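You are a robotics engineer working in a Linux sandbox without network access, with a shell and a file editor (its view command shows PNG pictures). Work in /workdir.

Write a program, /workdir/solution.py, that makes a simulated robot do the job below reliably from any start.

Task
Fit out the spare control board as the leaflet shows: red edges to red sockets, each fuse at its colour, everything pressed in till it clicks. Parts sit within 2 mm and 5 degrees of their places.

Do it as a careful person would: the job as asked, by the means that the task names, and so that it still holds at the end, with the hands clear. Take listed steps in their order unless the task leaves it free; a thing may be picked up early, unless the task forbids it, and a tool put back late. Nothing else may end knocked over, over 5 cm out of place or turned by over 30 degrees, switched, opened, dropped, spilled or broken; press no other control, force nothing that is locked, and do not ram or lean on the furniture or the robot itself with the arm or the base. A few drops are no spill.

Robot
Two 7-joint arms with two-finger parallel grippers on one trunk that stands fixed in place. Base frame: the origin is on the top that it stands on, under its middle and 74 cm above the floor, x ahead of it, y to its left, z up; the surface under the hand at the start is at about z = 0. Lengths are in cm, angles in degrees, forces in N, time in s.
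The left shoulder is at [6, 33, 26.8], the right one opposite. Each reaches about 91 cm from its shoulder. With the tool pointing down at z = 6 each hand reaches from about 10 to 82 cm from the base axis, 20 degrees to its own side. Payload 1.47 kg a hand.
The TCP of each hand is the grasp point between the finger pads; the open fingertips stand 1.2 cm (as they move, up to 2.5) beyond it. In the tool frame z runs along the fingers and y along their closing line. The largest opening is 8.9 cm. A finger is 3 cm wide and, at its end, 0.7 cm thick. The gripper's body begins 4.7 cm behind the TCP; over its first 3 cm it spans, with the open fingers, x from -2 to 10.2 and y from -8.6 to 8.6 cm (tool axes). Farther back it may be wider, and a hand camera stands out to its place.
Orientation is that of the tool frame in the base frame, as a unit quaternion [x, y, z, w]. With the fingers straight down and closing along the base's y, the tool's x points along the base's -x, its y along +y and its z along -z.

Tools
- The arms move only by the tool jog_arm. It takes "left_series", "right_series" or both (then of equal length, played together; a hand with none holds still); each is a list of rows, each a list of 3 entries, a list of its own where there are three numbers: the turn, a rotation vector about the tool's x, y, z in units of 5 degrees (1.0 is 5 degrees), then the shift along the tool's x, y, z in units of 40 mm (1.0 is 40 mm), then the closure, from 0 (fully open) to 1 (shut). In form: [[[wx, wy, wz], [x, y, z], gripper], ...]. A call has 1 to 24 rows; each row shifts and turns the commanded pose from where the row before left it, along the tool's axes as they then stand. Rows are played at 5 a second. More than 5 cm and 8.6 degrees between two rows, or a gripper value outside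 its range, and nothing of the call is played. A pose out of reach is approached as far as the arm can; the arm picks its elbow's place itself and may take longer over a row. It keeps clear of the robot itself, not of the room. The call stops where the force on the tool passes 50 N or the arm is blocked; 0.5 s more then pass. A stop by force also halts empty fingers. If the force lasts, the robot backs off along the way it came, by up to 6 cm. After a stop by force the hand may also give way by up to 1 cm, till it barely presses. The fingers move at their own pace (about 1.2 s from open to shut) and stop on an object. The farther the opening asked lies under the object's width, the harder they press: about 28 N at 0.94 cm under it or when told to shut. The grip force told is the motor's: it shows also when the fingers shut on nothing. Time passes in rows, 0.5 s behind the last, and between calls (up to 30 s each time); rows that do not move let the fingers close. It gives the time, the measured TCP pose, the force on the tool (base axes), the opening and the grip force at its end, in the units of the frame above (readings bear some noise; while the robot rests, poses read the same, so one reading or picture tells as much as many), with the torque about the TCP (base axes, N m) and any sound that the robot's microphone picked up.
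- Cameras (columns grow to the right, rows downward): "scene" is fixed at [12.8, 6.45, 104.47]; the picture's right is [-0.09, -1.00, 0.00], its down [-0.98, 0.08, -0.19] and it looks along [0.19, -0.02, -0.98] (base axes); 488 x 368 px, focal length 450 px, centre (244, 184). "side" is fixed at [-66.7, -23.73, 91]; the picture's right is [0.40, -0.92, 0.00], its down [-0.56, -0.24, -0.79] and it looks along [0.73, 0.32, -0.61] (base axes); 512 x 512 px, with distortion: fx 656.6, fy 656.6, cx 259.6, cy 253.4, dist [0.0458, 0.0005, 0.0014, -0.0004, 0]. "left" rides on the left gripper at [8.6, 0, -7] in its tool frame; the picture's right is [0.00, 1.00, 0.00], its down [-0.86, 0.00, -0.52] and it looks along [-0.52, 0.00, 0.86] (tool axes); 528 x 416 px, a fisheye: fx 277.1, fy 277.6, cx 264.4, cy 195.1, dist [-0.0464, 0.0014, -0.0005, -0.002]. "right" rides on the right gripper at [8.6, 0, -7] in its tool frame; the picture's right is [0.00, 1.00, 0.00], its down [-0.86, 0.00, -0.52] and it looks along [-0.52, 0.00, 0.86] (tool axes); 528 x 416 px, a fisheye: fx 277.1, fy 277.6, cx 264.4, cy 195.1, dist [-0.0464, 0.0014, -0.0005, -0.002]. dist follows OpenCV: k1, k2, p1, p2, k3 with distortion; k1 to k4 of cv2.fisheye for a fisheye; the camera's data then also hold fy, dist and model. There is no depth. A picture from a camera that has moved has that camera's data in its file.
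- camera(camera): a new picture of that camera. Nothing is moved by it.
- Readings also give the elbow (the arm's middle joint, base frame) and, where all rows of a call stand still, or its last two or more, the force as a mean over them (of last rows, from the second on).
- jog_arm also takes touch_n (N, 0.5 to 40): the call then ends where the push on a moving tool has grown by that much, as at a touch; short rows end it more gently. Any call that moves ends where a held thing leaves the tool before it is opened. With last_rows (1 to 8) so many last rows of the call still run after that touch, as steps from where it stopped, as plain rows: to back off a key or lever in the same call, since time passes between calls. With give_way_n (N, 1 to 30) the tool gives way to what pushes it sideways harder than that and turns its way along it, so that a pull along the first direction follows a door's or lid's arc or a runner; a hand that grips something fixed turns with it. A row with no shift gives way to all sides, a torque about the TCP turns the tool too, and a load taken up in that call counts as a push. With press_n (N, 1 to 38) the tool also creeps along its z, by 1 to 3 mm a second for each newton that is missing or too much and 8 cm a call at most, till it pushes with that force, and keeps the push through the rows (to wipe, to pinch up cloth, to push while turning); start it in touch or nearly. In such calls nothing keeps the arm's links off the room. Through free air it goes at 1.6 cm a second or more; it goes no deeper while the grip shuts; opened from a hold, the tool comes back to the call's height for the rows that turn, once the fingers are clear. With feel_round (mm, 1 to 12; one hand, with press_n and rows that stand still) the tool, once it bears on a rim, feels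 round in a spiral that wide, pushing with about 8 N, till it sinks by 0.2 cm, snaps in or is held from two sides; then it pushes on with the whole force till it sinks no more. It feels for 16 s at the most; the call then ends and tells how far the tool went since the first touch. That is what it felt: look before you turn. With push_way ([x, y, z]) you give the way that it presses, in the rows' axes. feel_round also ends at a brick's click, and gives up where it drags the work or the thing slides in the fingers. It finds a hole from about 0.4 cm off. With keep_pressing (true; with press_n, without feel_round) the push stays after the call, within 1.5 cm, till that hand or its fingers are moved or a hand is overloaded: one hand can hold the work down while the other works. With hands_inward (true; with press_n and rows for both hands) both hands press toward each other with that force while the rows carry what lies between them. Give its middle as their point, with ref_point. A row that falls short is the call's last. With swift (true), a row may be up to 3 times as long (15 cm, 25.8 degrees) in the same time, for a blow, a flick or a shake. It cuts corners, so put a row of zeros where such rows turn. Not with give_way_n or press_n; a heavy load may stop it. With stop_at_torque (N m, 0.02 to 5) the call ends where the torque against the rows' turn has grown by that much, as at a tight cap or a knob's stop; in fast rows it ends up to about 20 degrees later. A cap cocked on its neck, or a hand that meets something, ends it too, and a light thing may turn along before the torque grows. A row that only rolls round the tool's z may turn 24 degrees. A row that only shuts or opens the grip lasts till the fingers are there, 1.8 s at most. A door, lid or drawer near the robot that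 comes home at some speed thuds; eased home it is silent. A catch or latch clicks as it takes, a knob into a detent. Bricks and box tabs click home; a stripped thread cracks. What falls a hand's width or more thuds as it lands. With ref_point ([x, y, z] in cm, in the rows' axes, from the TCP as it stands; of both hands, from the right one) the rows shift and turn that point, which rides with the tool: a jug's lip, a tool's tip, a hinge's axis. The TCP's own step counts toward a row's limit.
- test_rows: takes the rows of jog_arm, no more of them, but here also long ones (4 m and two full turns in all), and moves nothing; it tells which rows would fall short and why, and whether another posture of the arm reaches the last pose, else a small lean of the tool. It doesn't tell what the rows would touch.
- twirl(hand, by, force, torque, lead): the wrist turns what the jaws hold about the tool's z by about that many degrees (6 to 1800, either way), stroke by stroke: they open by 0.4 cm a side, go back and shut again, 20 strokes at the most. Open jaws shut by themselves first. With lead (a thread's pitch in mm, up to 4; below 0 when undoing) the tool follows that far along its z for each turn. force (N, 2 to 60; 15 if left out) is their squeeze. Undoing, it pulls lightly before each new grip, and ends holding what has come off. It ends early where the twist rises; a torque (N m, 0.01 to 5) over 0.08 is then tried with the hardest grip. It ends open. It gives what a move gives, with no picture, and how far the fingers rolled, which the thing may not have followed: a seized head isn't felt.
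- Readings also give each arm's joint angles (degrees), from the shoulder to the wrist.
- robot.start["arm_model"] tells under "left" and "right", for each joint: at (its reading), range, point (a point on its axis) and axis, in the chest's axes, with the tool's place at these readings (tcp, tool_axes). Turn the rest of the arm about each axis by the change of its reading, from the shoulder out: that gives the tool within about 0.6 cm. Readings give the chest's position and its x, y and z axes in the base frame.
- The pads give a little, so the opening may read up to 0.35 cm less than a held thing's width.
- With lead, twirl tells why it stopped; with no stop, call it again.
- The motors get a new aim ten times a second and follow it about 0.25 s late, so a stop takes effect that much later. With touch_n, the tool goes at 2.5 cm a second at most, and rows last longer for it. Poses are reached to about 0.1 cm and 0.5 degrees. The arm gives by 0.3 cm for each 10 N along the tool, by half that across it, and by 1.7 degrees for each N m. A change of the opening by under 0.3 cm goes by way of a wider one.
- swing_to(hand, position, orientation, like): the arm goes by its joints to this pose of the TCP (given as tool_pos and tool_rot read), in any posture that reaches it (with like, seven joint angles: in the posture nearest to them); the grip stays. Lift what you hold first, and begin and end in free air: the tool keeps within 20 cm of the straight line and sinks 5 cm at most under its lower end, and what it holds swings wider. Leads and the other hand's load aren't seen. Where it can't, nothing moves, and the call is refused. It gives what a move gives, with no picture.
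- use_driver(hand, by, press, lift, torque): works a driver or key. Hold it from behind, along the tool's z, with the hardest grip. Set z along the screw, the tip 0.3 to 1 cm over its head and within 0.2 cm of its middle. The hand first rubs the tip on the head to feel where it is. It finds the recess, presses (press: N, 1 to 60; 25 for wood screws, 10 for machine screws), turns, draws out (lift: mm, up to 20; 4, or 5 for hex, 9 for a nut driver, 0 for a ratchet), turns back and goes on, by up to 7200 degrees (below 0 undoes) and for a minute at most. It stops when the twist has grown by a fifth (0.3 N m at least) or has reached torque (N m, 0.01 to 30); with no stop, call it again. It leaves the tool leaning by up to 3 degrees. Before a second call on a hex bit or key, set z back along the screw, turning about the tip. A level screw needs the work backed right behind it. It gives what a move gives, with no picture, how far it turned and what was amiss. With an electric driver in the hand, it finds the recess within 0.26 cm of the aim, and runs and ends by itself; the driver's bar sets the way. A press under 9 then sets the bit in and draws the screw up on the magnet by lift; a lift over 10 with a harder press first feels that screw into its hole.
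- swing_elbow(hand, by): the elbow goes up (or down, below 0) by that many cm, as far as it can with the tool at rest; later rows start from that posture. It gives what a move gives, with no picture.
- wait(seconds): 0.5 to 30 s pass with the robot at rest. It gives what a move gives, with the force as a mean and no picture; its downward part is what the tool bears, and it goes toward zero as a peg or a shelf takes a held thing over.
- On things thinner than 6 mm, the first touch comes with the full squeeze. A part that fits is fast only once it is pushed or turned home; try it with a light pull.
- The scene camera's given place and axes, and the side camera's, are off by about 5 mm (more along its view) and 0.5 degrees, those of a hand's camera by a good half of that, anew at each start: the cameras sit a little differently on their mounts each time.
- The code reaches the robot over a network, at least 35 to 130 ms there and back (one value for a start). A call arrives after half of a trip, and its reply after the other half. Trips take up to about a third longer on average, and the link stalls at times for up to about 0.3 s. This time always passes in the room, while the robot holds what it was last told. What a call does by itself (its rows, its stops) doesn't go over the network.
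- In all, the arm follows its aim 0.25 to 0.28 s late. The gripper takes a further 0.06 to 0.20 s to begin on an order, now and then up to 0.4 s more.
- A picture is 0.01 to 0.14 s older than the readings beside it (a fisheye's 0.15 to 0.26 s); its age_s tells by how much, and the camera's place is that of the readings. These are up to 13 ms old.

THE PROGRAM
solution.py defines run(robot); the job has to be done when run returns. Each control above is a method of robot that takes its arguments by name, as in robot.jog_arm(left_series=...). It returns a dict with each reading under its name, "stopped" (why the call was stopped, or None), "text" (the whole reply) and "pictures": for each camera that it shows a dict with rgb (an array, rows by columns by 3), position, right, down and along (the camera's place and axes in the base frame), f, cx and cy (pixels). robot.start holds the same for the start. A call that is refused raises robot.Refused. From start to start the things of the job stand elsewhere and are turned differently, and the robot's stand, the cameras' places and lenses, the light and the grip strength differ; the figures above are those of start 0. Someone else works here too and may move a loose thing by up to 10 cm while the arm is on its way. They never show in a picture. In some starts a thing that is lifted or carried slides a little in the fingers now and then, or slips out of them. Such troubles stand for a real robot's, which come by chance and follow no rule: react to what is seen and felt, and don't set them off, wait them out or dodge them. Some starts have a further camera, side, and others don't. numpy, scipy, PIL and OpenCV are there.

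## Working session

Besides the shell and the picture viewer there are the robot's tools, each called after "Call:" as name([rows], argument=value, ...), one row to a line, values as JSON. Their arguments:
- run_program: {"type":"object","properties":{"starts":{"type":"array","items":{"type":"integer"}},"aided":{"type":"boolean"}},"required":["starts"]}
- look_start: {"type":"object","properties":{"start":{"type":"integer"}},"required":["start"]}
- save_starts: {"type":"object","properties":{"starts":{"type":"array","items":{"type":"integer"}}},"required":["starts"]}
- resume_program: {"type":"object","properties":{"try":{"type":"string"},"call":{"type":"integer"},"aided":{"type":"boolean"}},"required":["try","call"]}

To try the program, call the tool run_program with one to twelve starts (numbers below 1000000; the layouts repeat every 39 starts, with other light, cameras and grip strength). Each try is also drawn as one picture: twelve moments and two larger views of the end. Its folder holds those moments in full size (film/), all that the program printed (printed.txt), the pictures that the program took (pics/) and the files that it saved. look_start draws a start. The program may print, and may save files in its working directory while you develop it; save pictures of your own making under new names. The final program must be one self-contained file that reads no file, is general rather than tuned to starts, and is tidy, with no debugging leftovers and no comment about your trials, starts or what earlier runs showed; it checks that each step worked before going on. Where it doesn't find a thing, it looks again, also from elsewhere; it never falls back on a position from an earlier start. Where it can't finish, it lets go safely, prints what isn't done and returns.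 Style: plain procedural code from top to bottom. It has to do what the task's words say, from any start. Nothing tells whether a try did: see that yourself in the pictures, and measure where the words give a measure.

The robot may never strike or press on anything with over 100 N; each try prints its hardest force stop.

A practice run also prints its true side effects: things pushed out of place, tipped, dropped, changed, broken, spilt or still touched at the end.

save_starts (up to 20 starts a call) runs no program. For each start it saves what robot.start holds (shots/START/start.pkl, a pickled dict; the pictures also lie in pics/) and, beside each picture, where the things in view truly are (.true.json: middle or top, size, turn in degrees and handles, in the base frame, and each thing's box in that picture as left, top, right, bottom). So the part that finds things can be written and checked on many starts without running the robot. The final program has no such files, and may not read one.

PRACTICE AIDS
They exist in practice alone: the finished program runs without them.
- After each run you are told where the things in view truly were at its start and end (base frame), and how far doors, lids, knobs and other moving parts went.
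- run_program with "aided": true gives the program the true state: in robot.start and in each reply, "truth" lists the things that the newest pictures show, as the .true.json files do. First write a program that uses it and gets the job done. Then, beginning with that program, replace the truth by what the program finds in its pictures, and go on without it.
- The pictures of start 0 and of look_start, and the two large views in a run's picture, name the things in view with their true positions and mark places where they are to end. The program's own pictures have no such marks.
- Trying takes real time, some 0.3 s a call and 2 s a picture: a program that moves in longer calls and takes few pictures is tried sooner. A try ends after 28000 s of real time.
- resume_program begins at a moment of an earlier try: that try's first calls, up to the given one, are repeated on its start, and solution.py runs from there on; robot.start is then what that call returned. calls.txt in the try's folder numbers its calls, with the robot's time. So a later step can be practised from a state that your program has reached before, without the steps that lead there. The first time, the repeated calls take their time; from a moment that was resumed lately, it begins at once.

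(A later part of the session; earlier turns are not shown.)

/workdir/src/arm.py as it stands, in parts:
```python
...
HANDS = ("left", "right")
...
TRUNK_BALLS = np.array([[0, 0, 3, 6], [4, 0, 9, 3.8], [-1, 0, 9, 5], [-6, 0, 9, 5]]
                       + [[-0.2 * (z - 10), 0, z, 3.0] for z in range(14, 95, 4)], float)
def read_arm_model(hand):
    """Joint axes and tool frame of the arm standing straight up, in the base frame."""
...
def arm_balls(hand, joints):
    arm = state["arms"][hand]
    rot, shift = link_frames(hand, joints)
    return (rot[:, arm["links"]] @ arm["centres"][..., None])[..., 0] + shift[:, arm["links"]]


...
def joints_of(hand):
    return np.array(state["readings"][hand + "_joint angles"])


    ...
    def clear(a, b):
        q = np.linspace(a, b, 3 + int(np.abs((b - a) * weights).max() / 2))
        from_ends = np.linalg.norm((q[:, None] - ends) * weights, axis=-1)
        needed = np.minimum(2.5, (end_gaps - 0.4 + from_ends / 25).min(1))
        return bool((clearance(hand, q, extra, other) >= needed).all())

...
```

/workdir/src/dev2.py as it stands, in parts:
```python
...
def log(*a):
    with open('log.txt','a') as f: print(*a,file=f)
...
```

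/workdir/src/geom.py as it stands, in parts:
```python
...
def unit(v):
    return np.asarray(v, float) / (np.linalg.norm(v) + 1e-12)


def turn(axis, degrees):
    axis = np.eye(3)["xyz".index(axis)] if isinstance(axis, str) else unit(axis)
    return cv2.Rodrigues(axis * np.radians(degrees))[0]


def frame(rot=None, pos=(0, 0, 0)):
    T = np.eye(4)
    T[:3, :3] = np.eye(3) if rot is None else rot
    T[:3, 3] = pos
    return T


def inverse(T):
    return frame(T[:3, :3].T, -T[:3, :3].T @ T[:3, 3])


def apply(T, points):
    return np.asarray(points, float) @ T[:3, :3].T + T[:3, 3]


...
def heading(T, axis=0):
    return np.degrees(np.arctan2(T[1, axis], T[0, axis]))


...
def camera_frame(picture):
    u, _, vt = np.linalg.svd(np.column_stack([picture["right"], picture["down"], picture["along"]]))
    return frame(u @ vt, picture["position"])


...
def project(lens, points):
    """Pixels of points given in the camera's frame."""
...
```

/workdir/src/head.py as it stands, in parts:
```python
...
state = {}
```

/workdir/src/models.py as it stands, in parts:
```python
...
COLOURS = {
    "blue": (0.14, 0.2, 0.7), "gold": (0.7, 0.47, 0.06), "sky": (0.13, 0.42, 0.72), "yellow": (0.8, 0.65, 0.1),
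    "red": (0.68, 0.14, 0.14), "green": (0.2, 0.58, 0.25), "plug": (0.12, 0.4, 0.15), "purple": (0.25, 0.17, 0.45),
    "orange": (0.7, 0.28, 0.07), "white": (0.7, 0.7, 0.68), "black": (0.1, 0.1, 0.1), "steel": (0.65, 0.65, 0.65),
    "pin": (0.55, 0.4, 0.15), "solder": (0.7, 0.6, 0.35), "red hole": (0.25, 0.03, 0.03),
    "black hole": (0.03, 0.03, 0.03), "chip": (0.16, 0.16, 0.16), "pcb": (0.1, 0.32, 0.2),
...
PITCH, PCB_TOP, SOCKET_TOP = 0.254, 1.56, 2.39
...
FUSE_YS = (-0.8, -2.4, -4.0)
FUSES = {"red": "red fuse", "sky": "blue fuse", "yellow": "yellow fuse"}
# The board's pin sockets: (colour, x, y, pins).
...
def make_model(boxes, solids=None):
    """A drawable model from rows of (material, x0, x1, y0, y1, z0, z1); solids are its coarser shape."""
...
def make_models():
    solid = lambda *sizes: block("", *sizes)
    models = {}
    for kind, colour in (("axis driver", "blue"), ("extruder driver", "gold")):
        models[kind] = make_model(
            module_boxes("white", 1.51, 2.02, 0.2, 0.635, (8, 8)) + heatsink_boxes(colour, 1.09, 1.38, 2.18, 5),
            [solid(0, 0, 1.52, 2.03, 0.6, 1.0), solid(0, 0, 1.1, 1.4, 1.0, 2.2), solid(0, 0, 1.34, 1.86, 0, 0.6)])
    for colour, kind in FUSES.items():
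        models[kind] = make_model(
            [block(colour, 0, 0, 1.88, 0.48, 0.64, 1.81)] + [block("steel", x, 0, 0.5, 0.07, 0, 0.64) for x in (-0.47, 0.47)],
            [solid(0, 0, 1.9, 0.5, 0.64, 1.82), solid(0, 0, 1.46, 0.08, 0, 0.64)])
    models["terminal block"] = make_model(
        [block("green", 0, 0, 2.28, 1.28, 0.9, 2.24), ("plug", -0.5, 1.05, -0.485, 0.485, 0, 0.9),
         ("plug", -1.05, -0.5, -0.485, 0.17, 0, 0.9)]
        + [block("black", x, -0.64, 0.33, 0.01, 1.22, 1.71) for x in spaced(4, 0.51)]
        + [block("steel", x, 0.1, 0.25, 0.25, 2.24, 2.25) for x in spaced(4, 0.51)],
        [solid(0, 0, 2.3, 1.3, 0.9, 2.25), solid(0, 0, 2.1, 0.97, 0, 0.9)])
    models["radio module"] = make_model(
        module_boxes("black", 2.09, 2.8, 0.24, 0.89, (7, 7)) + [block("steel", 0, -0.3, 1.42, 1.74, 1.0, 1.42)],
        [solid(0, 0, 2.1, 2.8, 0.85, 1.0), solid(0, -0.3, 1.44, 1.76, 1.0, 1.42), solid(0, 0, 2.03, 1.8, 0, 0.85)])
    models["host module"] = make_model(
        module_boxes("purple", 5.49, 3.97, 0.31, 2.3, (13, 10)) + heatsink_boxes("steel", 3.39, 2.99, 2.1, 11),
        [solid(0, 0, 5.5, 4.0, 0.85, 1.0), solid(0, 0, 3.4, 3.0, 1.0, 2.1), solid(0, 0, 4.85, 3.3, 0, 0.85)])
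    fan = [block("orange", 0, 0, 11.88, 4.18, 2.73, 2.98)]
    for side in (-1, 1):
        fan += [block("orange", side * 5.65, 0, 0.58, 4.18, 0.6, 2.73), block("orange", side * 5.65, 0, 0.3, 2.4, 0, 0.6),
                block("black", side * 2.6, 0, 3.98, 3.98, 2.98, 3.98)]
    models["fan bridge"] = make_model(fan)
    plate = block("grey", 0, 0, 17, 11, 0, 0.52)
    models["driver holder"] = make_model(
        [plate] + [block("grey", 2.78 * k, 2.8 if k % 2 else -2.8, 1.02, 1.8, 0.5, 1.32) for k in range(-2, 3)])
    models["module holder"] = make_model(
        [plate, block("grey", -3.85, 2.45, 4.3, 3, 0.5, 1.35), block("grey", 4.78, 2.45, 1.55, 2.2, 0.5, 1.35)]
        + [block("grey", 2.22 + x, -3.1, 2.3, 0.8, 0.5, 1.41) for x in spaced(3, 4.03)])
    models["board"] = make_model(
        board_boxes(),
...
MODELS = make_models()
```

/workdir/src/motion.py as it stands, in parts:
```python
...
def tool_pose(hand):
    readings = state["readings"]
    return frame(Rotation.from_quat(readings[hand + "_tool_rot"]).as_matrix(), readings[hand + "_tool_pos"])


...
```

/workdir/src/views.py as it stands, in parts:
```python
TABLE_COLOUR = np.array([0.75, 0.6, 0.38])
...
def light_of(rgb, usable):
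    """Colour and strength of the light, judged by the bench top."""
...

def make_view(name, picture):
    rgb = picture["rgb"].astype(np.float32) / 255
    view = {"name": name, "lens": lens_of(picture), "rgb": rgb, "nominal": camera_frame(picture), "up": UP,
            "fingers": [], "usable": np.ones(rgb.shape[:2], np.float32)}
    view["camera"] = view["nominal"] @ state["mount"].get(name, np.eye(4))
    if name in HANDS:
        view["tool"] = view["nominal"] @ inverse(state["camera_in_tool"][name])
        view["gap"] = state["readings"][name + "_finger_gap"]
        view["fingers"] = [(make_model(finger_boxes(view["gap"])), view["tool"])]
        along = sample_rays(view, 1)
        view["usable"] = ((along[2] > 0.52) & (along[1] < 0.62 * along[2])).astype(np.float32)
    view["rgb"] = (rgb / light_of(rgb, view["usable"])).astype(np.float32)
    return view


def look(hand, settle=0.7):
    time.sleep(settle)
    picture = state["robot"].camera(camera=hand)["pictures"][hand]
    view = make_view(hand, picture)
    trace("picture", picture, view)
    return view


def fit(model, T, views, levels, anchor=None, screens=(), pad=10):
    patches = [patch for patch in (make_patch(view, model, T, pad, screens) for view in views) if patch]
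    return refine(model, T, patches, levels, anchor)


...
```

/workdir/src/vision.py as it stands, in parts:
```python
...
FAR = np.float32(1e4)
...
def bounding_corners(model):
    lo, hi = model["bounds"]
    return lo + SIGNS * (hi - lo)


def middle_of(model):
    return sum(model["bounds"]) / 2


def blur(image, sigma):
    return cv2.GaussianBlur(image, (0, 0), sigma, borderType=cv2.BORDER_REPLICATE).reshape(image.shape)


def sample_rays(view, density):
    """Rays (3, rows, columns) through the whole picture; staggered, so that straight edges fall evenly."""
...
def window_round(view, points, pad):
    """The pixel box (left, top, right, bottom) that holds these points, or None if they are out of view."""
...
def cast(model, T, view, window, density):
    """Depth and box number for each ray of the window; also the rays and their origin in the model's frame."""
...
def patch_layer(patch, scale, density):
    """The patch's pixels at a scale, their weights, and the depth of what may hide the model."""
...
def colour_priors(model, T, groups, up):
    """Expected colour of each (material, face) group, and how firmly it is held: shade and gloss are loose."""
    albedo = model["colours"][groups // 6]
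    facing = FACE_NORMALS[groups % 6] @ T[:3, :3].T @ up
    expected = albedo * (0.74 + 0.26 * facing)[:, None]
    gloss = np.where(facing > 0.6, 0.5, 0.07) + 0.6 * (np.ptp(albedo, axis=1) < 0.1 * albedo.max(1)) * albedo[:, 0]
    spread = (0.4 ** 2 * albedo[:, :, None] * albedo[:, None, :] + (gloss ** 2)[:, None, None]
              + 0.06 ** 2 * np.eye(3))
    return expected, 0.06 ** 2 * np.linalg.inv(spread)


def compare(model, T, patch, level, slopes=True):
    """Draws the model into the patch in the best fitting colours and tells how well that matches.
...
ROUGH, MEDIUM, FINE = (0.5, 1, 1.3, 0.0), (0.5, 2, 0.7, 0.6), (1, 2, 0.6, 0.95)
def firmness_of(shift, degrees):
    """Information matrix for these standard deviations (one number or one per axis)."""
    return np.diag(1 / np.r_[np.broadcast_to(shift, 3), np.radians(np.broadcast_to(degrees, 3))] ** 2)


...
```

View /workdir/tmp/a.png

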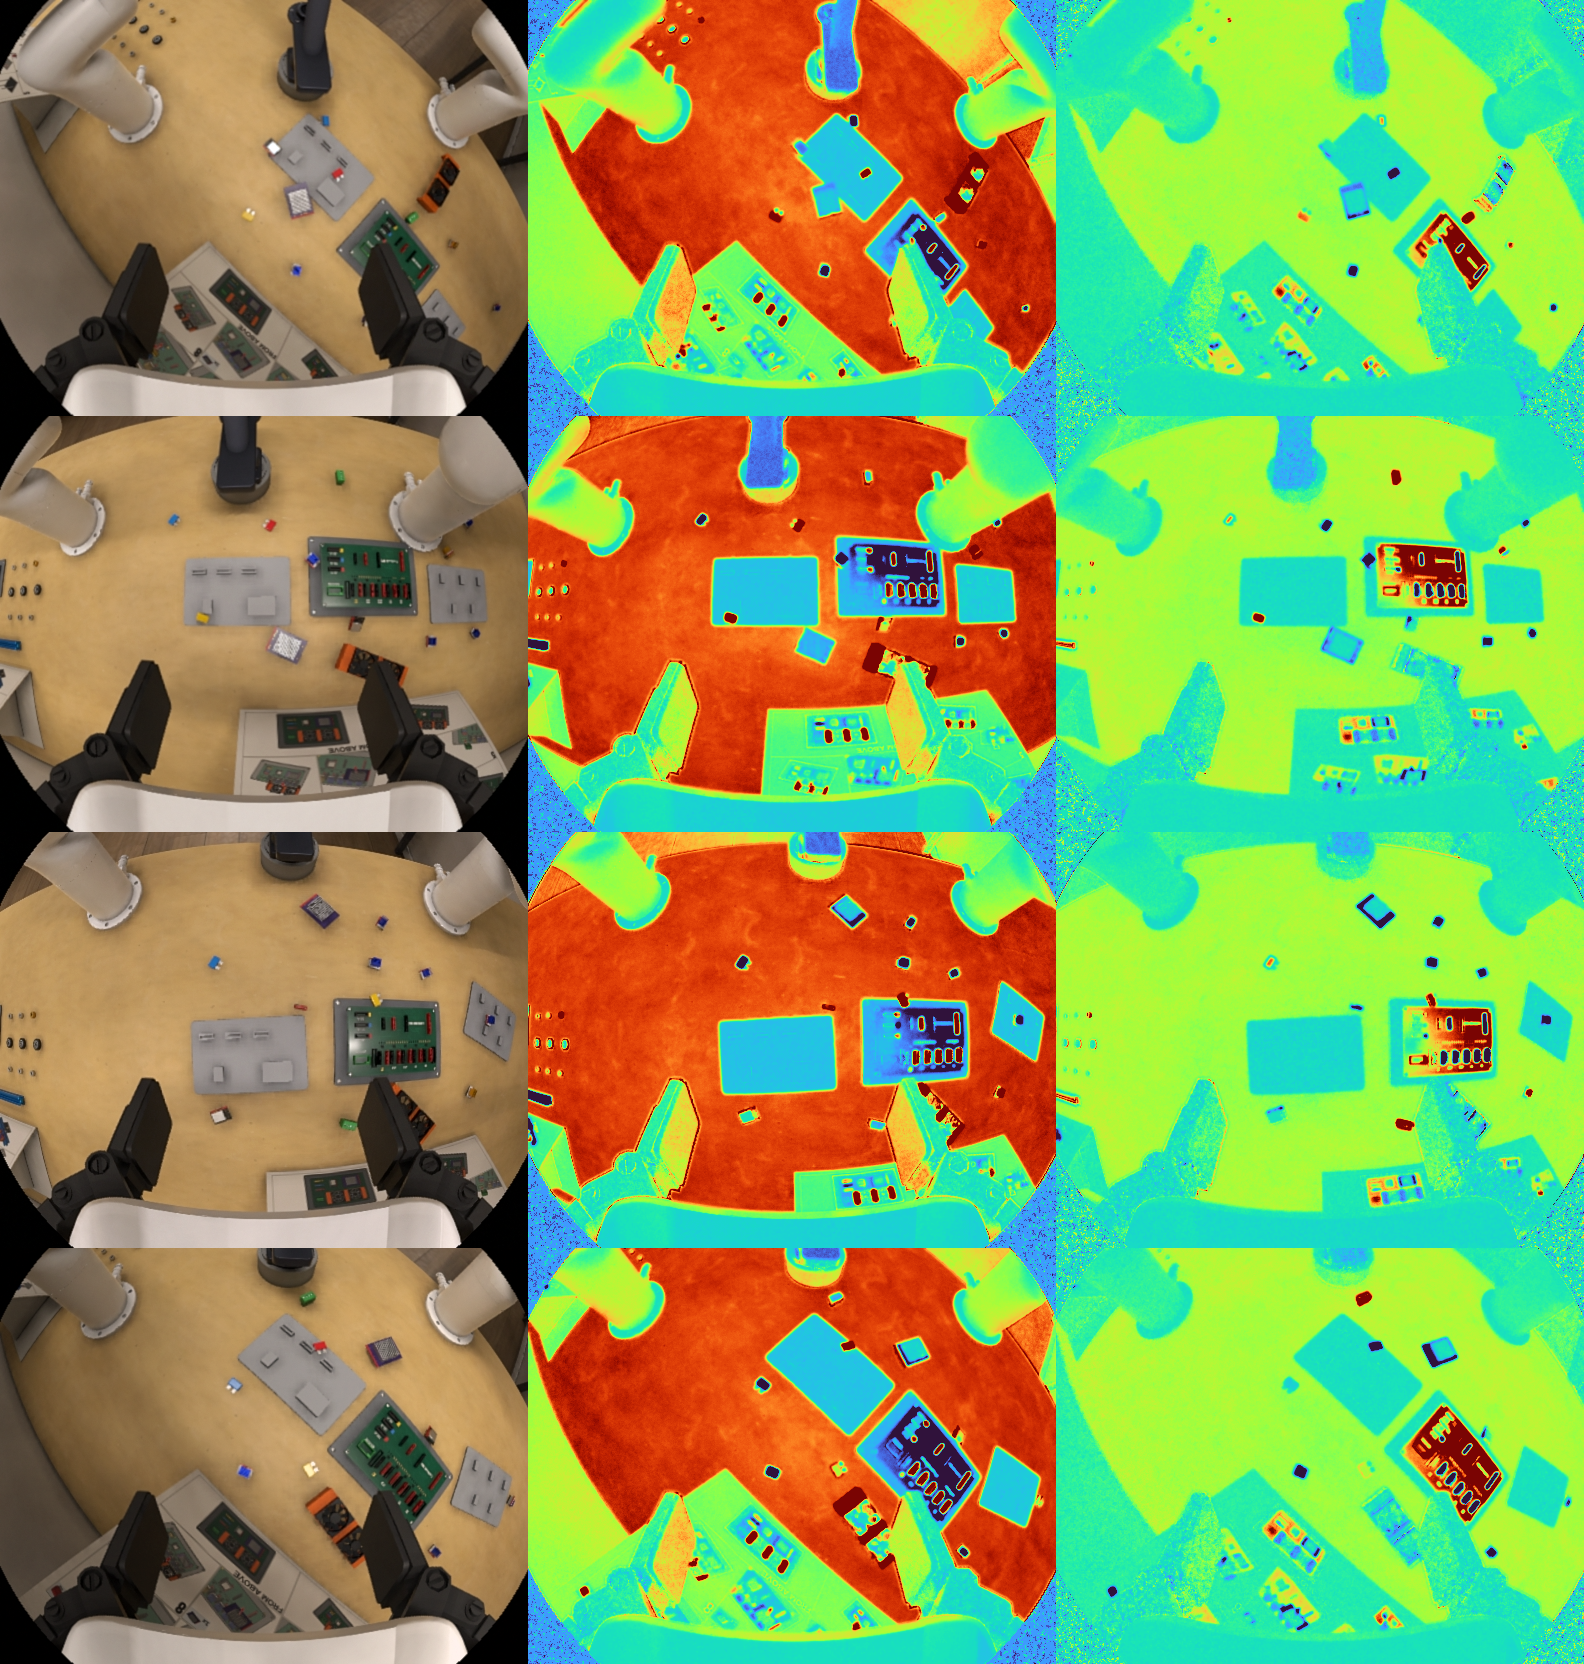

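```bash
cd /workdir && cat > src/search.py <<'E'
# ---------------------------------------------------------------- finding the board, the leaflet and the holders

def tint_of(rgb):
    """Warm-cold and green-purple shares of a colour; shadows leave them as they are."""
    red, green, blue = np.moveaxis(np.log(rgb + 0.04), -1, 0)
    return np.stack([red - blue, 2.5 * (green - (red + blue) / 2)], -1).astype(np.float32)


BENCH_TINT, GREY_TINT, PAPER_TINT = tint_of(TABLE_COLOUR), np.array([0.08, 0.0]), np.array([0.28, 0.05])
PANEL = frame(turn("x", 55), [0, -9.65, 0])


def near_tint(view, tint, spread):
    return np.exp(-(((view["tint"] - tint) / spread) ** 2).sum(-1) ** 2).astype(np.float32)


def open_view(view):
    """1 where the robot's own parts leave the view free."""
    if "open" not in view:
        height, width = view["usable"].shape
        along = sample_rays(view, 0.5)
        hidden = np.zeros(along.shape[1:], bool)
        for model, T in view["fingers"]:
            hidden |= cast(model, T, view, (0, 0, width, height), 0.5)[1] >= 0
        for centre, radius in zip(apply(inverse(view["camera"]), view["robot"][:, :3]), view["robot"][:, 3]):
            if centre @ centre > (radius + 1) ** 2:
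                hidden |= np.tensordot(centre.astype(np.float32), along, 1) > np.sqrt(centre @ centre - radius ** 2)
        hidden = cv2.dilate(hidden.astype(np.uint8), np.ones((5, 5), np.uint8))
        view["open"] = view["usable"] * (1 - cv2.resize(hidden, (width, height)))
    return view["open"]


def sampled(view, image, points):
    """The image's values where the view shows these points (rows, columns, 3), else 0."""
    local = apply(inverse(view["camera"]), points)
    pixels = np.where(local[..., 2:] > 1, project(view["lens"], local), -9).astype(np.float32)
    return cv2.remap(np.asarray(image, np.float32), pixels, None, cv2.INTER_LINEAR)


def grid(*axes):
    return np.stack(np.meshgrid(*axes, indexing="ij"), -1)


def find_plates(views, height, zones, evidence, count):
    """The likeliest poses, up to a half turn, of a plate made of nested rectangles (half sizes, outermost first).

    evidence gives, for a view, a picture with one layer for each zone.
    """
    cell = 0.7
    points = grid(np.arange(-25, 90, cell), np.arange(-70, 80, cell), [height])[:, :, 0]
    layers, seen = 0, 0.3
    for view in views:
        toward = view["camera"][:3, 3] - points
        weight = np.maximum(toward[..., 2], 0) * (40 / np.linalg.norm(toward, axis=-1)) ** 3 / 40
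        layers = layers + sampled(view, evidence(view) * open_view(view)[..., None], points) * weight[..., None]
        seen = seen + sampled(view, open_view(view), points) * weight
    layers = (layers / seen[..., None]).astype(np.float32)
    offsets = grid(*[np.arange(-20, 21) * cell] * 2)
    yaws, scores = np.arange(0, 180, 5), []
    for yaw in yaws:
        inside = [(np.abs(offsets @ turn("z", yaw)[:2, :2]) < zone).all(-1) for zone in zones] + [False]
        scores.append(sum(cv2.filter2D(layers[..., i], -1, np.float32(inside[i] & ~np.bool_(inside[i + 1])))
                          for i in range(len(zones))) / inside[0].sum())
    scores, found = np.array(scores), []
    for _ in range(count):
        k, i, j = np.unravel_index(scores.argmax(), scores.shape)
        found.append((frame(turn("z", yaws[k]), points[i, j] * [1, 1, 0]), scores[k, i, j]))
        scores[:, np.linalg.norm(points - points[i, j], axis=-1) < 10] = -1
    return found


def fit_flat(model, T, views, screens=()):
    """Fits a thing that lies flat on the bench; gives its pose and the share of the contrast that it explains."""
    levels = [(ROUGH, 5), (MEDIUM, 3)]
    T, results, _ = fit(model, T, views, levels, (T, firmness_of([3, 3, 0.01], [0.02, 0.02, 10])), screens)
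    return T, 1 - sum(r["cost"] for r in results) / sum(r["plain"] for r in results) if results else 0


def best_views(views, T, count):
    """Those views that show the surroundings of this pose largest."""
    points = apply(T, grid([-7, 0, 7], [-4, 0, 4], [1.0])[:, :, 0])
    sizes = [sampled(view, open_view(view), points).mean() ** 2 * (view["camera"][2, 3] * view["lens"]["f"][0] ** 2)
             / np.linalg.norm(view["camera"][:3, 3] - T[:3, 3]) ** 3 for view in views]
    return [views[i] for i in np.argsort(sizes)[::-1][:count] if sizes[i] > 0.2 * max(sizes)]


def board_evidence(view):
    bench, grey = near_tint(view, BENCH_TINT, 0.2), near_tint(view, GREY_TINT, 0.2)
    green = np.clip((view["tint"][..., 1] - view["tint"][..., 0]) * 3, 0, 1)
    return np.dstack([(bench - green) / 2, grey - bench, 2 * green - bench])


def find_board(views):
    (T, score), = find_plates(views, 1.3, [(11, 8), (9.4, 6.5), (8.2, 5.2)], board_evidence, 1)
    if score < 0.15:
        return None
    views = best_views(views, T, 2)
    fits = sorted((fit_flat(MODELS["board"], T @ frame(turn("z", yaw)), views) for yaw in (0, 180)), key=lambda f: -f[1])
    trace("board", score, fits)
    return fits[0][0] if fits[0][1] > max(0.2, fits[1][1] + 0.04) else None


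def find_leaflet(views):
    """Shifts and turns the leaflet's slanting panel, behind the board, till it covers paper and no bench."""
    spots = grid(np.arange(-22.5, 23, 1.0), [-1.5, -0.5, 0.5, 1.5, 4, 7, 10, 13, 16], [0.0]).reshape(-1, 3)
    inside = (np.abs(spots[:, 0]) < 21) & (spots[:, 1] > 0)
    spots = np.where(spots[:, 1:2] > 0, apply(PANEL, spots), spots + PANEL[:3, 3])
    layers = [(near_tint(view, PAPER_TINT, 0.17) - near_tint(view, BENCH_TINT, 0.2)) * open_view(view) for view in views]
    T = state["board"] @ frame(None, [0, 31, 0])
    for step, count in ((2.0, 6), (0.6, 3), (0.2, 2)):
        steps = grid(*[np.arange(-count, count + 1) * step] * 3).reshape(-1, 3)
        poses = np.array([T @ frame(turn("z", 2 * yaw), [x, y, 0]) for x, y, yaw in steps])
        points = spots @ poses[:, :3, :3].transpose(0, 2, 1) + poses[:, None, :3, 3]
        paper = sum(sampled(view, blur(layer, 1 + step), points) for view, layer in zip(views, layers))
        T = poses[np.argmax(paper @ np.where(inside, 0.5, -1))]
    return T


def holder_evidence(view):
    bench, grey = near_tint(view, BENCH_TINT, 0.2), near_tint(view, GREY_TINT, 0.14)
    return np.dstack([(bench - grey) / 2, 2 * grey - 1 - bench])


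def find_holders(views):
    holders = []
    for T, score in find_plates(views, 0.5, [(10, 7), (8.5, 5.5)], holder_evidence, 2):
        if score > 0.15:
            near = best_views(views, T, 2)
            fits = [(kind, *fit_flat(MODELS[kind], T @ frame(turn("z", yaw)), near))
                    for kind in ("driver holder", "module holder") for yaw in (0, 180)]
            trace("holder", score, fits)
            kind, pose, _ = max(fits, key=lambda f: f[2])
            holders.append({"kind": kind, "pose": pose})
    return holders
E
python - <<'E'
import re
s=open('/workdir/src/views.py').read()
s=s.replace('''    view["rgb"] = (rgb / light_of(rgb, view["usable"])).astype(np.float32)
    return view''','''    view["rgb"] = (rgb / light_of(rgb, view["usable"])).astype(np.float32)
    view["tint"] = tint_of(blur(view["rgb"], 0.7))
    view["robot"] = robot_balls(name)
    return view''')
s=s.replace('''def make_view(name, picture):''','''def robot_balls(camera):
    """Balls that cover the robot, without the wrist and hand that carry this camera."""
    balls = [TRUNK_BALLS]
    for hand in HANDS:
        arm = state["arms"][hand]
        moving = np.c_[arm_balls(hand, joints_of(hand))[0], arm["radii"]]
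        balls += [arm["column"], moving[arm["links"] < (5 if hand == camera else 7)]]
    return np.vstack(balls)


def make_view(name, picture):''')
open('/workdir/src/views.py','w').write(s)
E
cat > tmp/lab.py <<'E'
import os; os.environ['OMP_NUM_THREADS']=os.environ['OPENBLAS_NUM_THREADS']='1'
import sys,glob,pickle,time,json,re
for f in 'head geom models arm motion vision views search parts grasp plan job'.split():
    if os.path.exists(f'/workdir/src/{f}.py'): exec(compile(open(f'/workdir/src/{f}.py').read(),f,'exec'))
cv2.setNumThreads(1)
np.set_printoptions(precision=3,suppress=True,linewidth=200)
def trace(*a): pass
def deg(d): return np.r_[d[:3],np.degrees(d[3:])]
TRUTH=pickle.load(open('/workdir/tmp/truth.pkl','rb'))
def begin(s):
    st=pickle.load(open(f'/workdir/shots/{s%39 if not os.path.exists(f"/workdir/shots/{s}") else s}/start.pkl','rb')); state.clear()
    state.update(readings=dict(st),random=np.random.default_rng(0),mount={h:np.eye(4) for h in HANDS},held={h:None for h in HANDS},sightings={h:[] for h in HANDS},parts=[],holders=[])
    state['arms']={h:read_arm_model(h) for h in HANDS}
    state['camera_in_tool']={h:inverse(tool_pose(h))@camera_frame(st['pictures'][h]) for h in HANDS}
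    return st
def load(f,mount=False):
    d=pickle.load(open(f,'rb')); c=d['cam']
    state['readings'][c+'_finger_gap']=d['gap']
    if 'readings' in d: state['readings'].update(d['readings'])
    else:
        for h in HANDS: state['readings'][h+'_joint angles']=[0,0,0,0,0,0,0]
    if mount: state['mount']=d['mount']
    state['camera_in_tool']=d['cit']
    v=make_view(c,d['pic']); v['file']=f; v['d']=d; return v
def show(model,T,patch,size=None):
    r=compare(model,T,patch,FINE,False) if patch else None
    if r is None: return (np.zeros((size,size*2,3),np.uint8))
    im=patch_layer(patch,1,2)[0]
    syn=blur((r['cover']@r['colours']+(1-r['cover'].sum(2))[...,None]*r['behind']).astype(np.float32),.62)*r['mask']
    o=np.hstack([im,syn])
    o=(np.clip(o,0,1)**.8*255).astype(np.uint8)[:,:,::-1]
    if size:
        k=size/max(im.shape[:2]); o=cv2.resize(o,None,fx=k,fy=k,interpolation=cv2.INTER_CUBIC)[:size,:2*size]
        o=cv2.copyMakeBorder(o,0,size-o.shape[0],0,2*size-o.shape[1],0)
    return o
def sheet(ims,cols,out='/workdir/tmp/a.png'):
    ims=list(ims)
    while len(ims)%cols: ims.append(ims[0]*0)
    cv2.imwrite(out,np.vstack([np.hstack(ims[i:i+cols]) for i in range(0,len(ims),cols)]))
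def u8(a): return (np.clip(a if a.ndim==3 else np.dstack([a]*3),0,1)*255).astype(np.uint8)[:,:,::-1].copy()
E
cat > tmp/s1.py <<'E'
exec(open('/workdir/tmp/lab.py').read())
def trace(n,s,f): print('   ',n,round(float(s),2),[round(float(x[-1]),2) for x in f])
for s in (5,12,19,36):
    st=begin(s); V=[make_view(n,p) for n,p in st['pictures'].items()]
    V+=[load(f) for f in sorted(glob.glob(f'runs/010_start{s}/v*pivot.pkl'))]
    t=time.time(); B=find_board(V); t1=time.time(); state['board']=B
    L=find_leaflet(V); t2=time.time()
    S=[load(f) for f in sorted(glob.glob(f'runs/010_start{s}/v*survey.pkl'))]
    H=find_holders(V[-2:]+S); t3=time.time()
    print(s,B[:3,3],heading(B),'leaflet',L[:2,3],heading(L),[(h['kind'],h['pose'][:2,3],round(heading(h['pose']))) for h in H],'t %.1f %.1f %.1f'%(t1-t,t2-t1,t3-t2))
    print('    ',[(t['name'],t['centre'][:2],t['yaw']) for t in TRUTH[s] if t['name'][-4:] in('lder','flet')])
    pickle.dump((B,L,H),open(f'tmp/w{s}.pkl','wb'))
E
python tmp/s1.py
```

```text
    board 0.89 [0.81, 0.75]
    holder 0.63 [0.56, 0.64, 0.55, 0.55]
    holder 0.58 [0.44, 0.42, 0.42, 0.56]
5 [34.517 16.581  0.011] -134.89990110134076 leaflet [51.621 -9.376] -135.2999011016264 [('driver holder', array([51.265, 30.365]), -135), ('module holder', array([17.167,  2.887]), -134)] t 0.5 0.6 0.8
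     [('leaflet', [51.8, -9.2], -136.0), ('driver holder', [51.3, 30.1], -135.0), ('module holder', [17.2, 2.8], -134.0)]
    board 0.8 [0.76, 0.68]
    holder 0.67 [0.44, 0.53, 0.44, 0.43]
    holder 0.63 [0.58, 0.58, 0.58, 0.64]
12 [17.58  21.203 -0.007] -89.58527993365756 leaflet [48.382 21.026] -89.58527993365756 [('driver holder', array([19.942, 42.664]), -90), ('module holder', array([20.176, -0.567]), -90)] t 0.5 0.5 0.7
     [('leaflet', [48.4, 21.0], -90.0), ('module holder', [20.0, -0.5], -90.0), ('driver holder', [20.0, 42.5], -90.0)]
    board 0.83 [0.61, 0.53]
    holder 0.65 [0.61, 0.61, 0.61, 0.65]
    holder 0.62 [0.57, 0.61, 0.58, 0.57]
19 [32.548 16.156 -0.008] -90.19528537505546 leaflet [62.072 17.094] -88.5952853754919 [('module holder', array([34.382, -6.838]), -87), ('driver holder', array([29.498, 42.141]), -113)] t 0.5 0.5 0.7
     [('leaflet', [62.0, 17.0], -89.0), ('module holder', [34.4, -6.7], -87.0), ('driver holder', [29.6, 41.9], -113.0)]
    board 0.87 [0.79, 0.71]
    holder 0.66 [0.54, 0.63, 0.55, 0.54]
    holder 0.59 [0.55, 0.55, 0.54, 0.66]
36 [34.268 16.716  0.011] -134.72798611441402 leaflet [55.871 -5.81 ] -134.72798611441402 [('driver holder', array([39.634, 37.999]), -113), ('module holder', array([20.21 ,  2.006]), -134)] t 0.5 0.6 0.7
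     [('leaflet', [56.1, -5.2], -135.0), ('module holder', [20.2, 1.9], -134.0)]
```

```bash
cd /workdir && cat > tmp/s2.py <<'E'
exec(open('/workdir/tmp/lab.py').read())
last=[0]
def trace(n,s,f): last[0]=(round(float(s),2),[round(float(x[-1]),2) for x in f])
for s in range(39):
    st=begin(s); V=[make_view(n,p) for n,p in st['pictures'].items()]; last[0]=0
    B=find_board(V); state['board']=B
    if B is None: print(s,'none',last[0]); continue
    L=find_leaflet(V); t=[t for t in TRUTH[s] if t['name']=='leaflet'][0]
    print(s,B[:2,3].round(1),round(heading(B)),last[0],'leaflet err',(L[:2,3]-t['centre'][:2]).round(1),round(heading(L)-t['yaw']))
E
python tmp/s2.py
```

```text
0 [34.2 16.9] -135 (0.81, [0.84, 0.77]) leaflet err [-0.1  0. ] 0
1 [34.2 16.1] -136 (0.66, [0.76, 0.7]) leaflet err [-0.4  0.6] 0
2 none (0.69, [0.51, 0.48])
3 [32.4 16.1] -91 (0.72, [0.76, 0.7]) leaflet err [-0.6 -0.2] 1
4 [34.2 16.9] -135 (0.78, [0.85, 0.8]) leaflet err [5.  4.7] -1
5 [34.5 16.6] -135 (0.85, [0.81, 0.75]) leaflet err [ 0.  -0.2] 0
6 [34.8 16.5] -135 (0.79, [0.73, 0.67]) leaflet err [ 0.2 -0.1] 0
7 [27.5 21.3] -90 (0.73, [0.52, 0.41]) leaflet err [0.1 1. ] 0
8 [32.7 16.3] -90 (0.71, [0.72, 0.65]) leaflet err [-0.9  0.5] 1
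9 [32.4 16.7] -90 (0.68, [0.56, 0.44]) leaflet err [-0.4 -0.1] 0
10 [32.3 16.3] -90 (0.66, [0.46, 0.35]) leaflet err [-0.2  0.3] -1
11 [34.1 17. ] -135 (0.82, [0.75, 0.67]) leaflet err [-0.5  0.8] 2
12 none (0.35, [0.67, 0.63])
13 [34.4 16.9] -135 (0.78, [0.77, 0.71]) leaflet err [-0.1  0.3] 0
14 [34.2 17.1] -135 (0.8, [0.77, 0.72]) leaflet err [-0.8  0.5] 1
15 [32.2 16.6] -90 (0.71, [0.78, 0.71]) leaflet err [ 0.  -0.3] 0
16 [32.6 16.3] -89 (0.69, [0.52, 0.39]) leaflet err [ 0.2 -0. ] 1
17 [34.1 17.1] -135 (0.8, [0.6, 0.51]) leaflet err [0.6 0.9] 0
18 [32.2 16.5] -90 (0.73, [0.58, 0.51]) leaflet err [-0.2  0.7] 1
19 [32.6 16. ] -90 (0.73, [0.77, 0.66]) leaflet err [ 0.1 -0.1] 0
20 [27.9 21.1] -90 (0.76, [0.61, 0.46]) leaflet err [0.5 0.9] 0
21 [34.3 16.3] -135 (0.78, [0.69, 0.62]) leaflet err [-0.2 -0.2] 1
22 [34.5 16.6] -135 (0.83, [0.76, 0.7]) leaflet err [ 0.1 -0.1] 0
23 [34.8 16.6] -134 (0.77, [0.6, 0.53]) leaflet err [0.1 0.7] 0
24 [32.6 16.1] -90 (0.75, [0.65, 0.58]) leaflet err [0.7 7. ] -1
25 none (0.61, [0.51, 0.49])
26 [34.5 17. ] -135 (0.79, [0.77, 0.7]) leaflet err [-0.3 -0.3] 0
27 [34.2 17.2] -135 (0.82, [0.77, 0.71]) leaflet err [-0.3  0.3] 0
28 [33.  16.2] -89 (0.68, [0.4, 0.32]) leaflet err [ 0. -0.] 1
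29 [32.3 16.1] -90 (0.7, [0.58, 0.48]) leaflet err [ 0.  -1.2] 0
30 [32.7 16.4] -89 (0.68, [0.3, 0.18]) leaflet err [-0.1  0.1] 1
31 [32.4 15.7] -90 (0.72, [0.59, 0.48]) leaflet err [-0.1 -0. ] 0
32 none (0.47, [0.83, 0.8])
33 [32.5 16.2] -90 (0.82, [0.63, 0.48]) leaflet err [0.1 1.1] 0
34 [34.4 16.5] -135 (0.84, [0.76, 0.68]) leaflet err [-0.2 -0.2] 0
35 [31.  13.2] -135 (0.79, [0.79, 0.75]) leaflet err [-0.1 -0. ] 1
36 [34.5 16.6] -135 (0.79, [0.74, 0.69]) leaflet err [-0.3 -0.7] 0
37 [32.  16.2] -90 (0.72, [0.53, 0.43]) leaflet err [-0.2 -0. ] 0
38 [32.6 16. ] -90 (0.76, [0.57, 0.43]) leaflet err [0.2 0.4] 0
```

```bash
cd /workdir && cat > src/parts.py <<'E'
# ---------------------------------------------------------------- finding and recognising the parts

KEY_COLOURS = {"axis driver": "blue", "extruder driver": "gold", "red fuse": "red", "blue fuse": "sky",
               "yellow fuse": "yellow", "terminal block": "green", "radio module": "red", "host module": "purple",
               "fan bridge": "orange"}
HUES = sorted(set(KEY_COLOURS.values()))
CELL = 0.4
LEAFLET_PANEL = make_model([("paper", -21.3, 21.3, -0.3, 33, -0.6, 0.1)])


def radius_of(kind):
    return np.linalg.norm(np.subtract(*MODELS[kind]["bounds"])) / 2


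def centre_of(part):
    return apply(part["pose"], middle_of(MODELS[part["kind"]]))


def scenery(without=()):
    """(model, pose) of the board, the holders and the parts that are known and not in a hand."""
    things = [thing for thing in state["holders"] + state["parts"] if not any(thing is other for other in without)]
    return [(MODELS["board"], state["board"])] + [(MODELS[thing["kind"]], thing["pose"]) for thing in things]


def strange_layers(view, without=()):
    """Layers that mark what neither the bench nor a known thing explains: all of it, then by hue.

    Also gives the mask of the pixels that can be judged.
    """
    height, width = view["usable"].shape
    expected, depth = np.tile(BENCH_TINT, (height, width, 1)), np.full((height, width), FAR)
    dull = expected.copy()
    for model, T in scenery(without):
        window = window_round(view, apply(T, bounding_corners(model)), 12)
        if window is not None:
            area = np.s_[window[1]:window[3], window[0]:window[2]]
            reach, number = cast(model, T, view, window, 1)[:2]
            nearer = reach < depth[area]
            depth[area][nearer], dull[area][nearer] = reach[nearer], GREY_TINT
            expected[area][nearer] = (1.25 * tint_of(model["colours"]) + GREY_TINT)[model["material"][number[nearer]]]
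    kernel = cv2.getStructuringElement(cv2.MORPH_ELLIPSE, (2 * int(2.5 + 25 / view["camera"][2, 3]) + 1,) * 2)
    excess = np.zeros((height, width), np.float32)
    for angle in np.arange(12) * np.pi / 6:
        way = np.float32([np.cos(angle), np.sin(angle)])
        excess = np.maximum(excess, view["tint"] @ way - cv2.dilate(np.maximum(expected @ way, dull @ way), kernel))
    strange = np.clip((excess - 0.12 - 0.15 * (depth < FAR) * (expected[..., 1] != 0)) / 0.15, 0, 1)
    colour = view["tint"] - GREY_TINT.astype(np.float32)
    strength = np.linalg.norm(colour, axis=-1) + 1e-6
    layers = [strange]
    for hue in HUES:
        match = colour @ unit(tint_of(np.array(COLOURS[hue]))).astype(np.float32) / strength
        layers.append(strange * np.clip((match - 0.88) / 0.07, 0, 1) * np.clip((strength - 0.35) / 0.3, 0, 1))
    panel = cast(LEAFLET_PANEL, state["leaflet"] @ PANEL, view, (0, 0, width, height), 0.5)[1] >= 0
    panel = cv2.resize(cv2.dilate(panel.astype(np.uint8), np.ones((3, 3), np.uint8)), (width, height))
    return np.dstack(layers), open_view(view) * (1 - panel)


def support_height(points):
    """Height of the bench, a holder's plate or the board under these points."""
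    height = np.zeros(points.shape[:-1])
    plates = [(holder["pose"], (8.5, 5.5), 0.52) for holder in state["holders"]]
    for T, half, top in plates + [(state["board"], (9.4, 6.5), 0.6), (state["board"], (8.2, 5.2), PCB_TOP)]:
        height[(np.abs(apply(inverse(T), points)[..., :2]) < half).all(-1)] = top
    return height


def clear_map():
    """Starts a new map of the bench, in the board's axes, of the things that are not yet recognised."""
    points = apply(state["board"], grid(np.arange(-56, 54, CELL), np.arange(-35, 39, CELL), [0.0])[:, :, 0])
    inside = (np.abs(apply(inverse(state["leaflet"]), points)[..., :2]) > (21.5, 10)).any(-1)
    for centre in [np.zeros(3)] + [state["arms"][hand]["points"][0] for hand in HANDS]:
        inside &= np.linalg.norm((points - centre)[..., :2], axis=-1) > 6.6
    points[..., 2] = support_height(points) + 0.7
    state["map"] = {"points": points, "inside": inside, "weight": np.zeros(inside.shape),
                    "layers": np.zeros(inside.shape + (1 + len(HUES),), np.float32)}


def update_map(views):
    chart = state["map"]
    total, weights = 0, 0
    for view in views:
        layers, judged = strange_layers(view)
        toward = view["camera"][:3, 3] - chart["points"]
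        distance = np.linalg.norm(toward, axis=-1)
        weight = sampled(view, judged, chart["points"]) * (toward[..., 2] / distance) ** 3 * (30 / distance) ** 2
        weight *= chart["inside"] * (toward[..., 2] > 0.42 * distance)
        seen = np.dstack([sampled(view, layers[..., i], chart["points"]) for i in range(layers.shape[2])])
        total, weights = total + seen * weight[..., None], weights + weight
    kept = np.where(weights > 0, 0.4 * np.minimum(chart["weight"], 1.0), chart["weight"])
    chart["layers"] = np.float32((total + chart["layers"] * kept[..., None]) / (weights + kept + 1e-9)[..., None])
    chart["weight"] = weights + kept


def map_peaks(layer, sigma, least):
    """Points (n, 3) and heights of the layer's peaks, after smoothing by sigma (cm); highest first."""
    smooth = blur(np.ascontiguousarray(layer), sigma / CELL)
    size = 2 * int(1 + 1.5 * sigma / CELL) + 1
    peaks = (smooth >= cv2.dilate(smooth, np.ones((size, size), np.uint8))) & (smooth > least)
    order = np.argsort(-smooth[peaks])
    return state["map"]["points"][peaks][order], smooth[peaks][order]


def hue_layer(layers, kind):
    return layers[..., 1 + HUES.index(KEY_COLOURS[kind])]
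E
cat > tmp/s3.py <<'E'
exec(open('/workdir/tmp/lab.py').read())
def setup(s):
    st=begin(s); state['board'],state['leaflet'],state['holders']=pickle.load(open(f'tmp/w{s}.pkl','rb'))
    S=[load(f) for f in sorted(glob.glob(f'runs/010_start{s}/v*pivot.pkl')+glob.glob(f'runs/010_start{s}/v*survey.pkl'))]
    clear_map(); update_map(S); return S
def mapim(s):
    L=state['map']['layers']; im=L[...,:1]*.5*np.ones(3)+sum(L[...,1+i:2+i]*(np.array(COLOURS[h])*1.4-.5) for i,h in enumerate(HUES))
    im=im+(state['map']['weight']<.05)[...,None]*.15
    im=cv2.resize(u8(im.transpose(1,0,2)),None,fx=3,fy=3)
    px=lambda p:tuple(((apply(inverse(state['board']),p)[:2]-[-56,-35])/CELL*3+1).astype(int).tolist())
    for t in TRUTH[s]:
        if t['name'][-4:] not in('lder','flet'): cv2.circle(im,px(t['centre']),16,(255,255,255),1)
    for p in map_peaks(L[...,0],.6,.2)[0]: cv2.circle(im,px(p),1,(0,255,255),-1)
    return im[::-1]
if __name__=='__main__':
  ims=[]
  for s in (5,12,19,36):
    t=time.time(); S=setup(s); print(time.time()-t); ims.append(mapim(s))
  sheet(ims,2)
E
python tmp/s3.py
```

```text
0.7398688793182373
0.8519189357757568
0.6602859497070312
0.642441987991333
```

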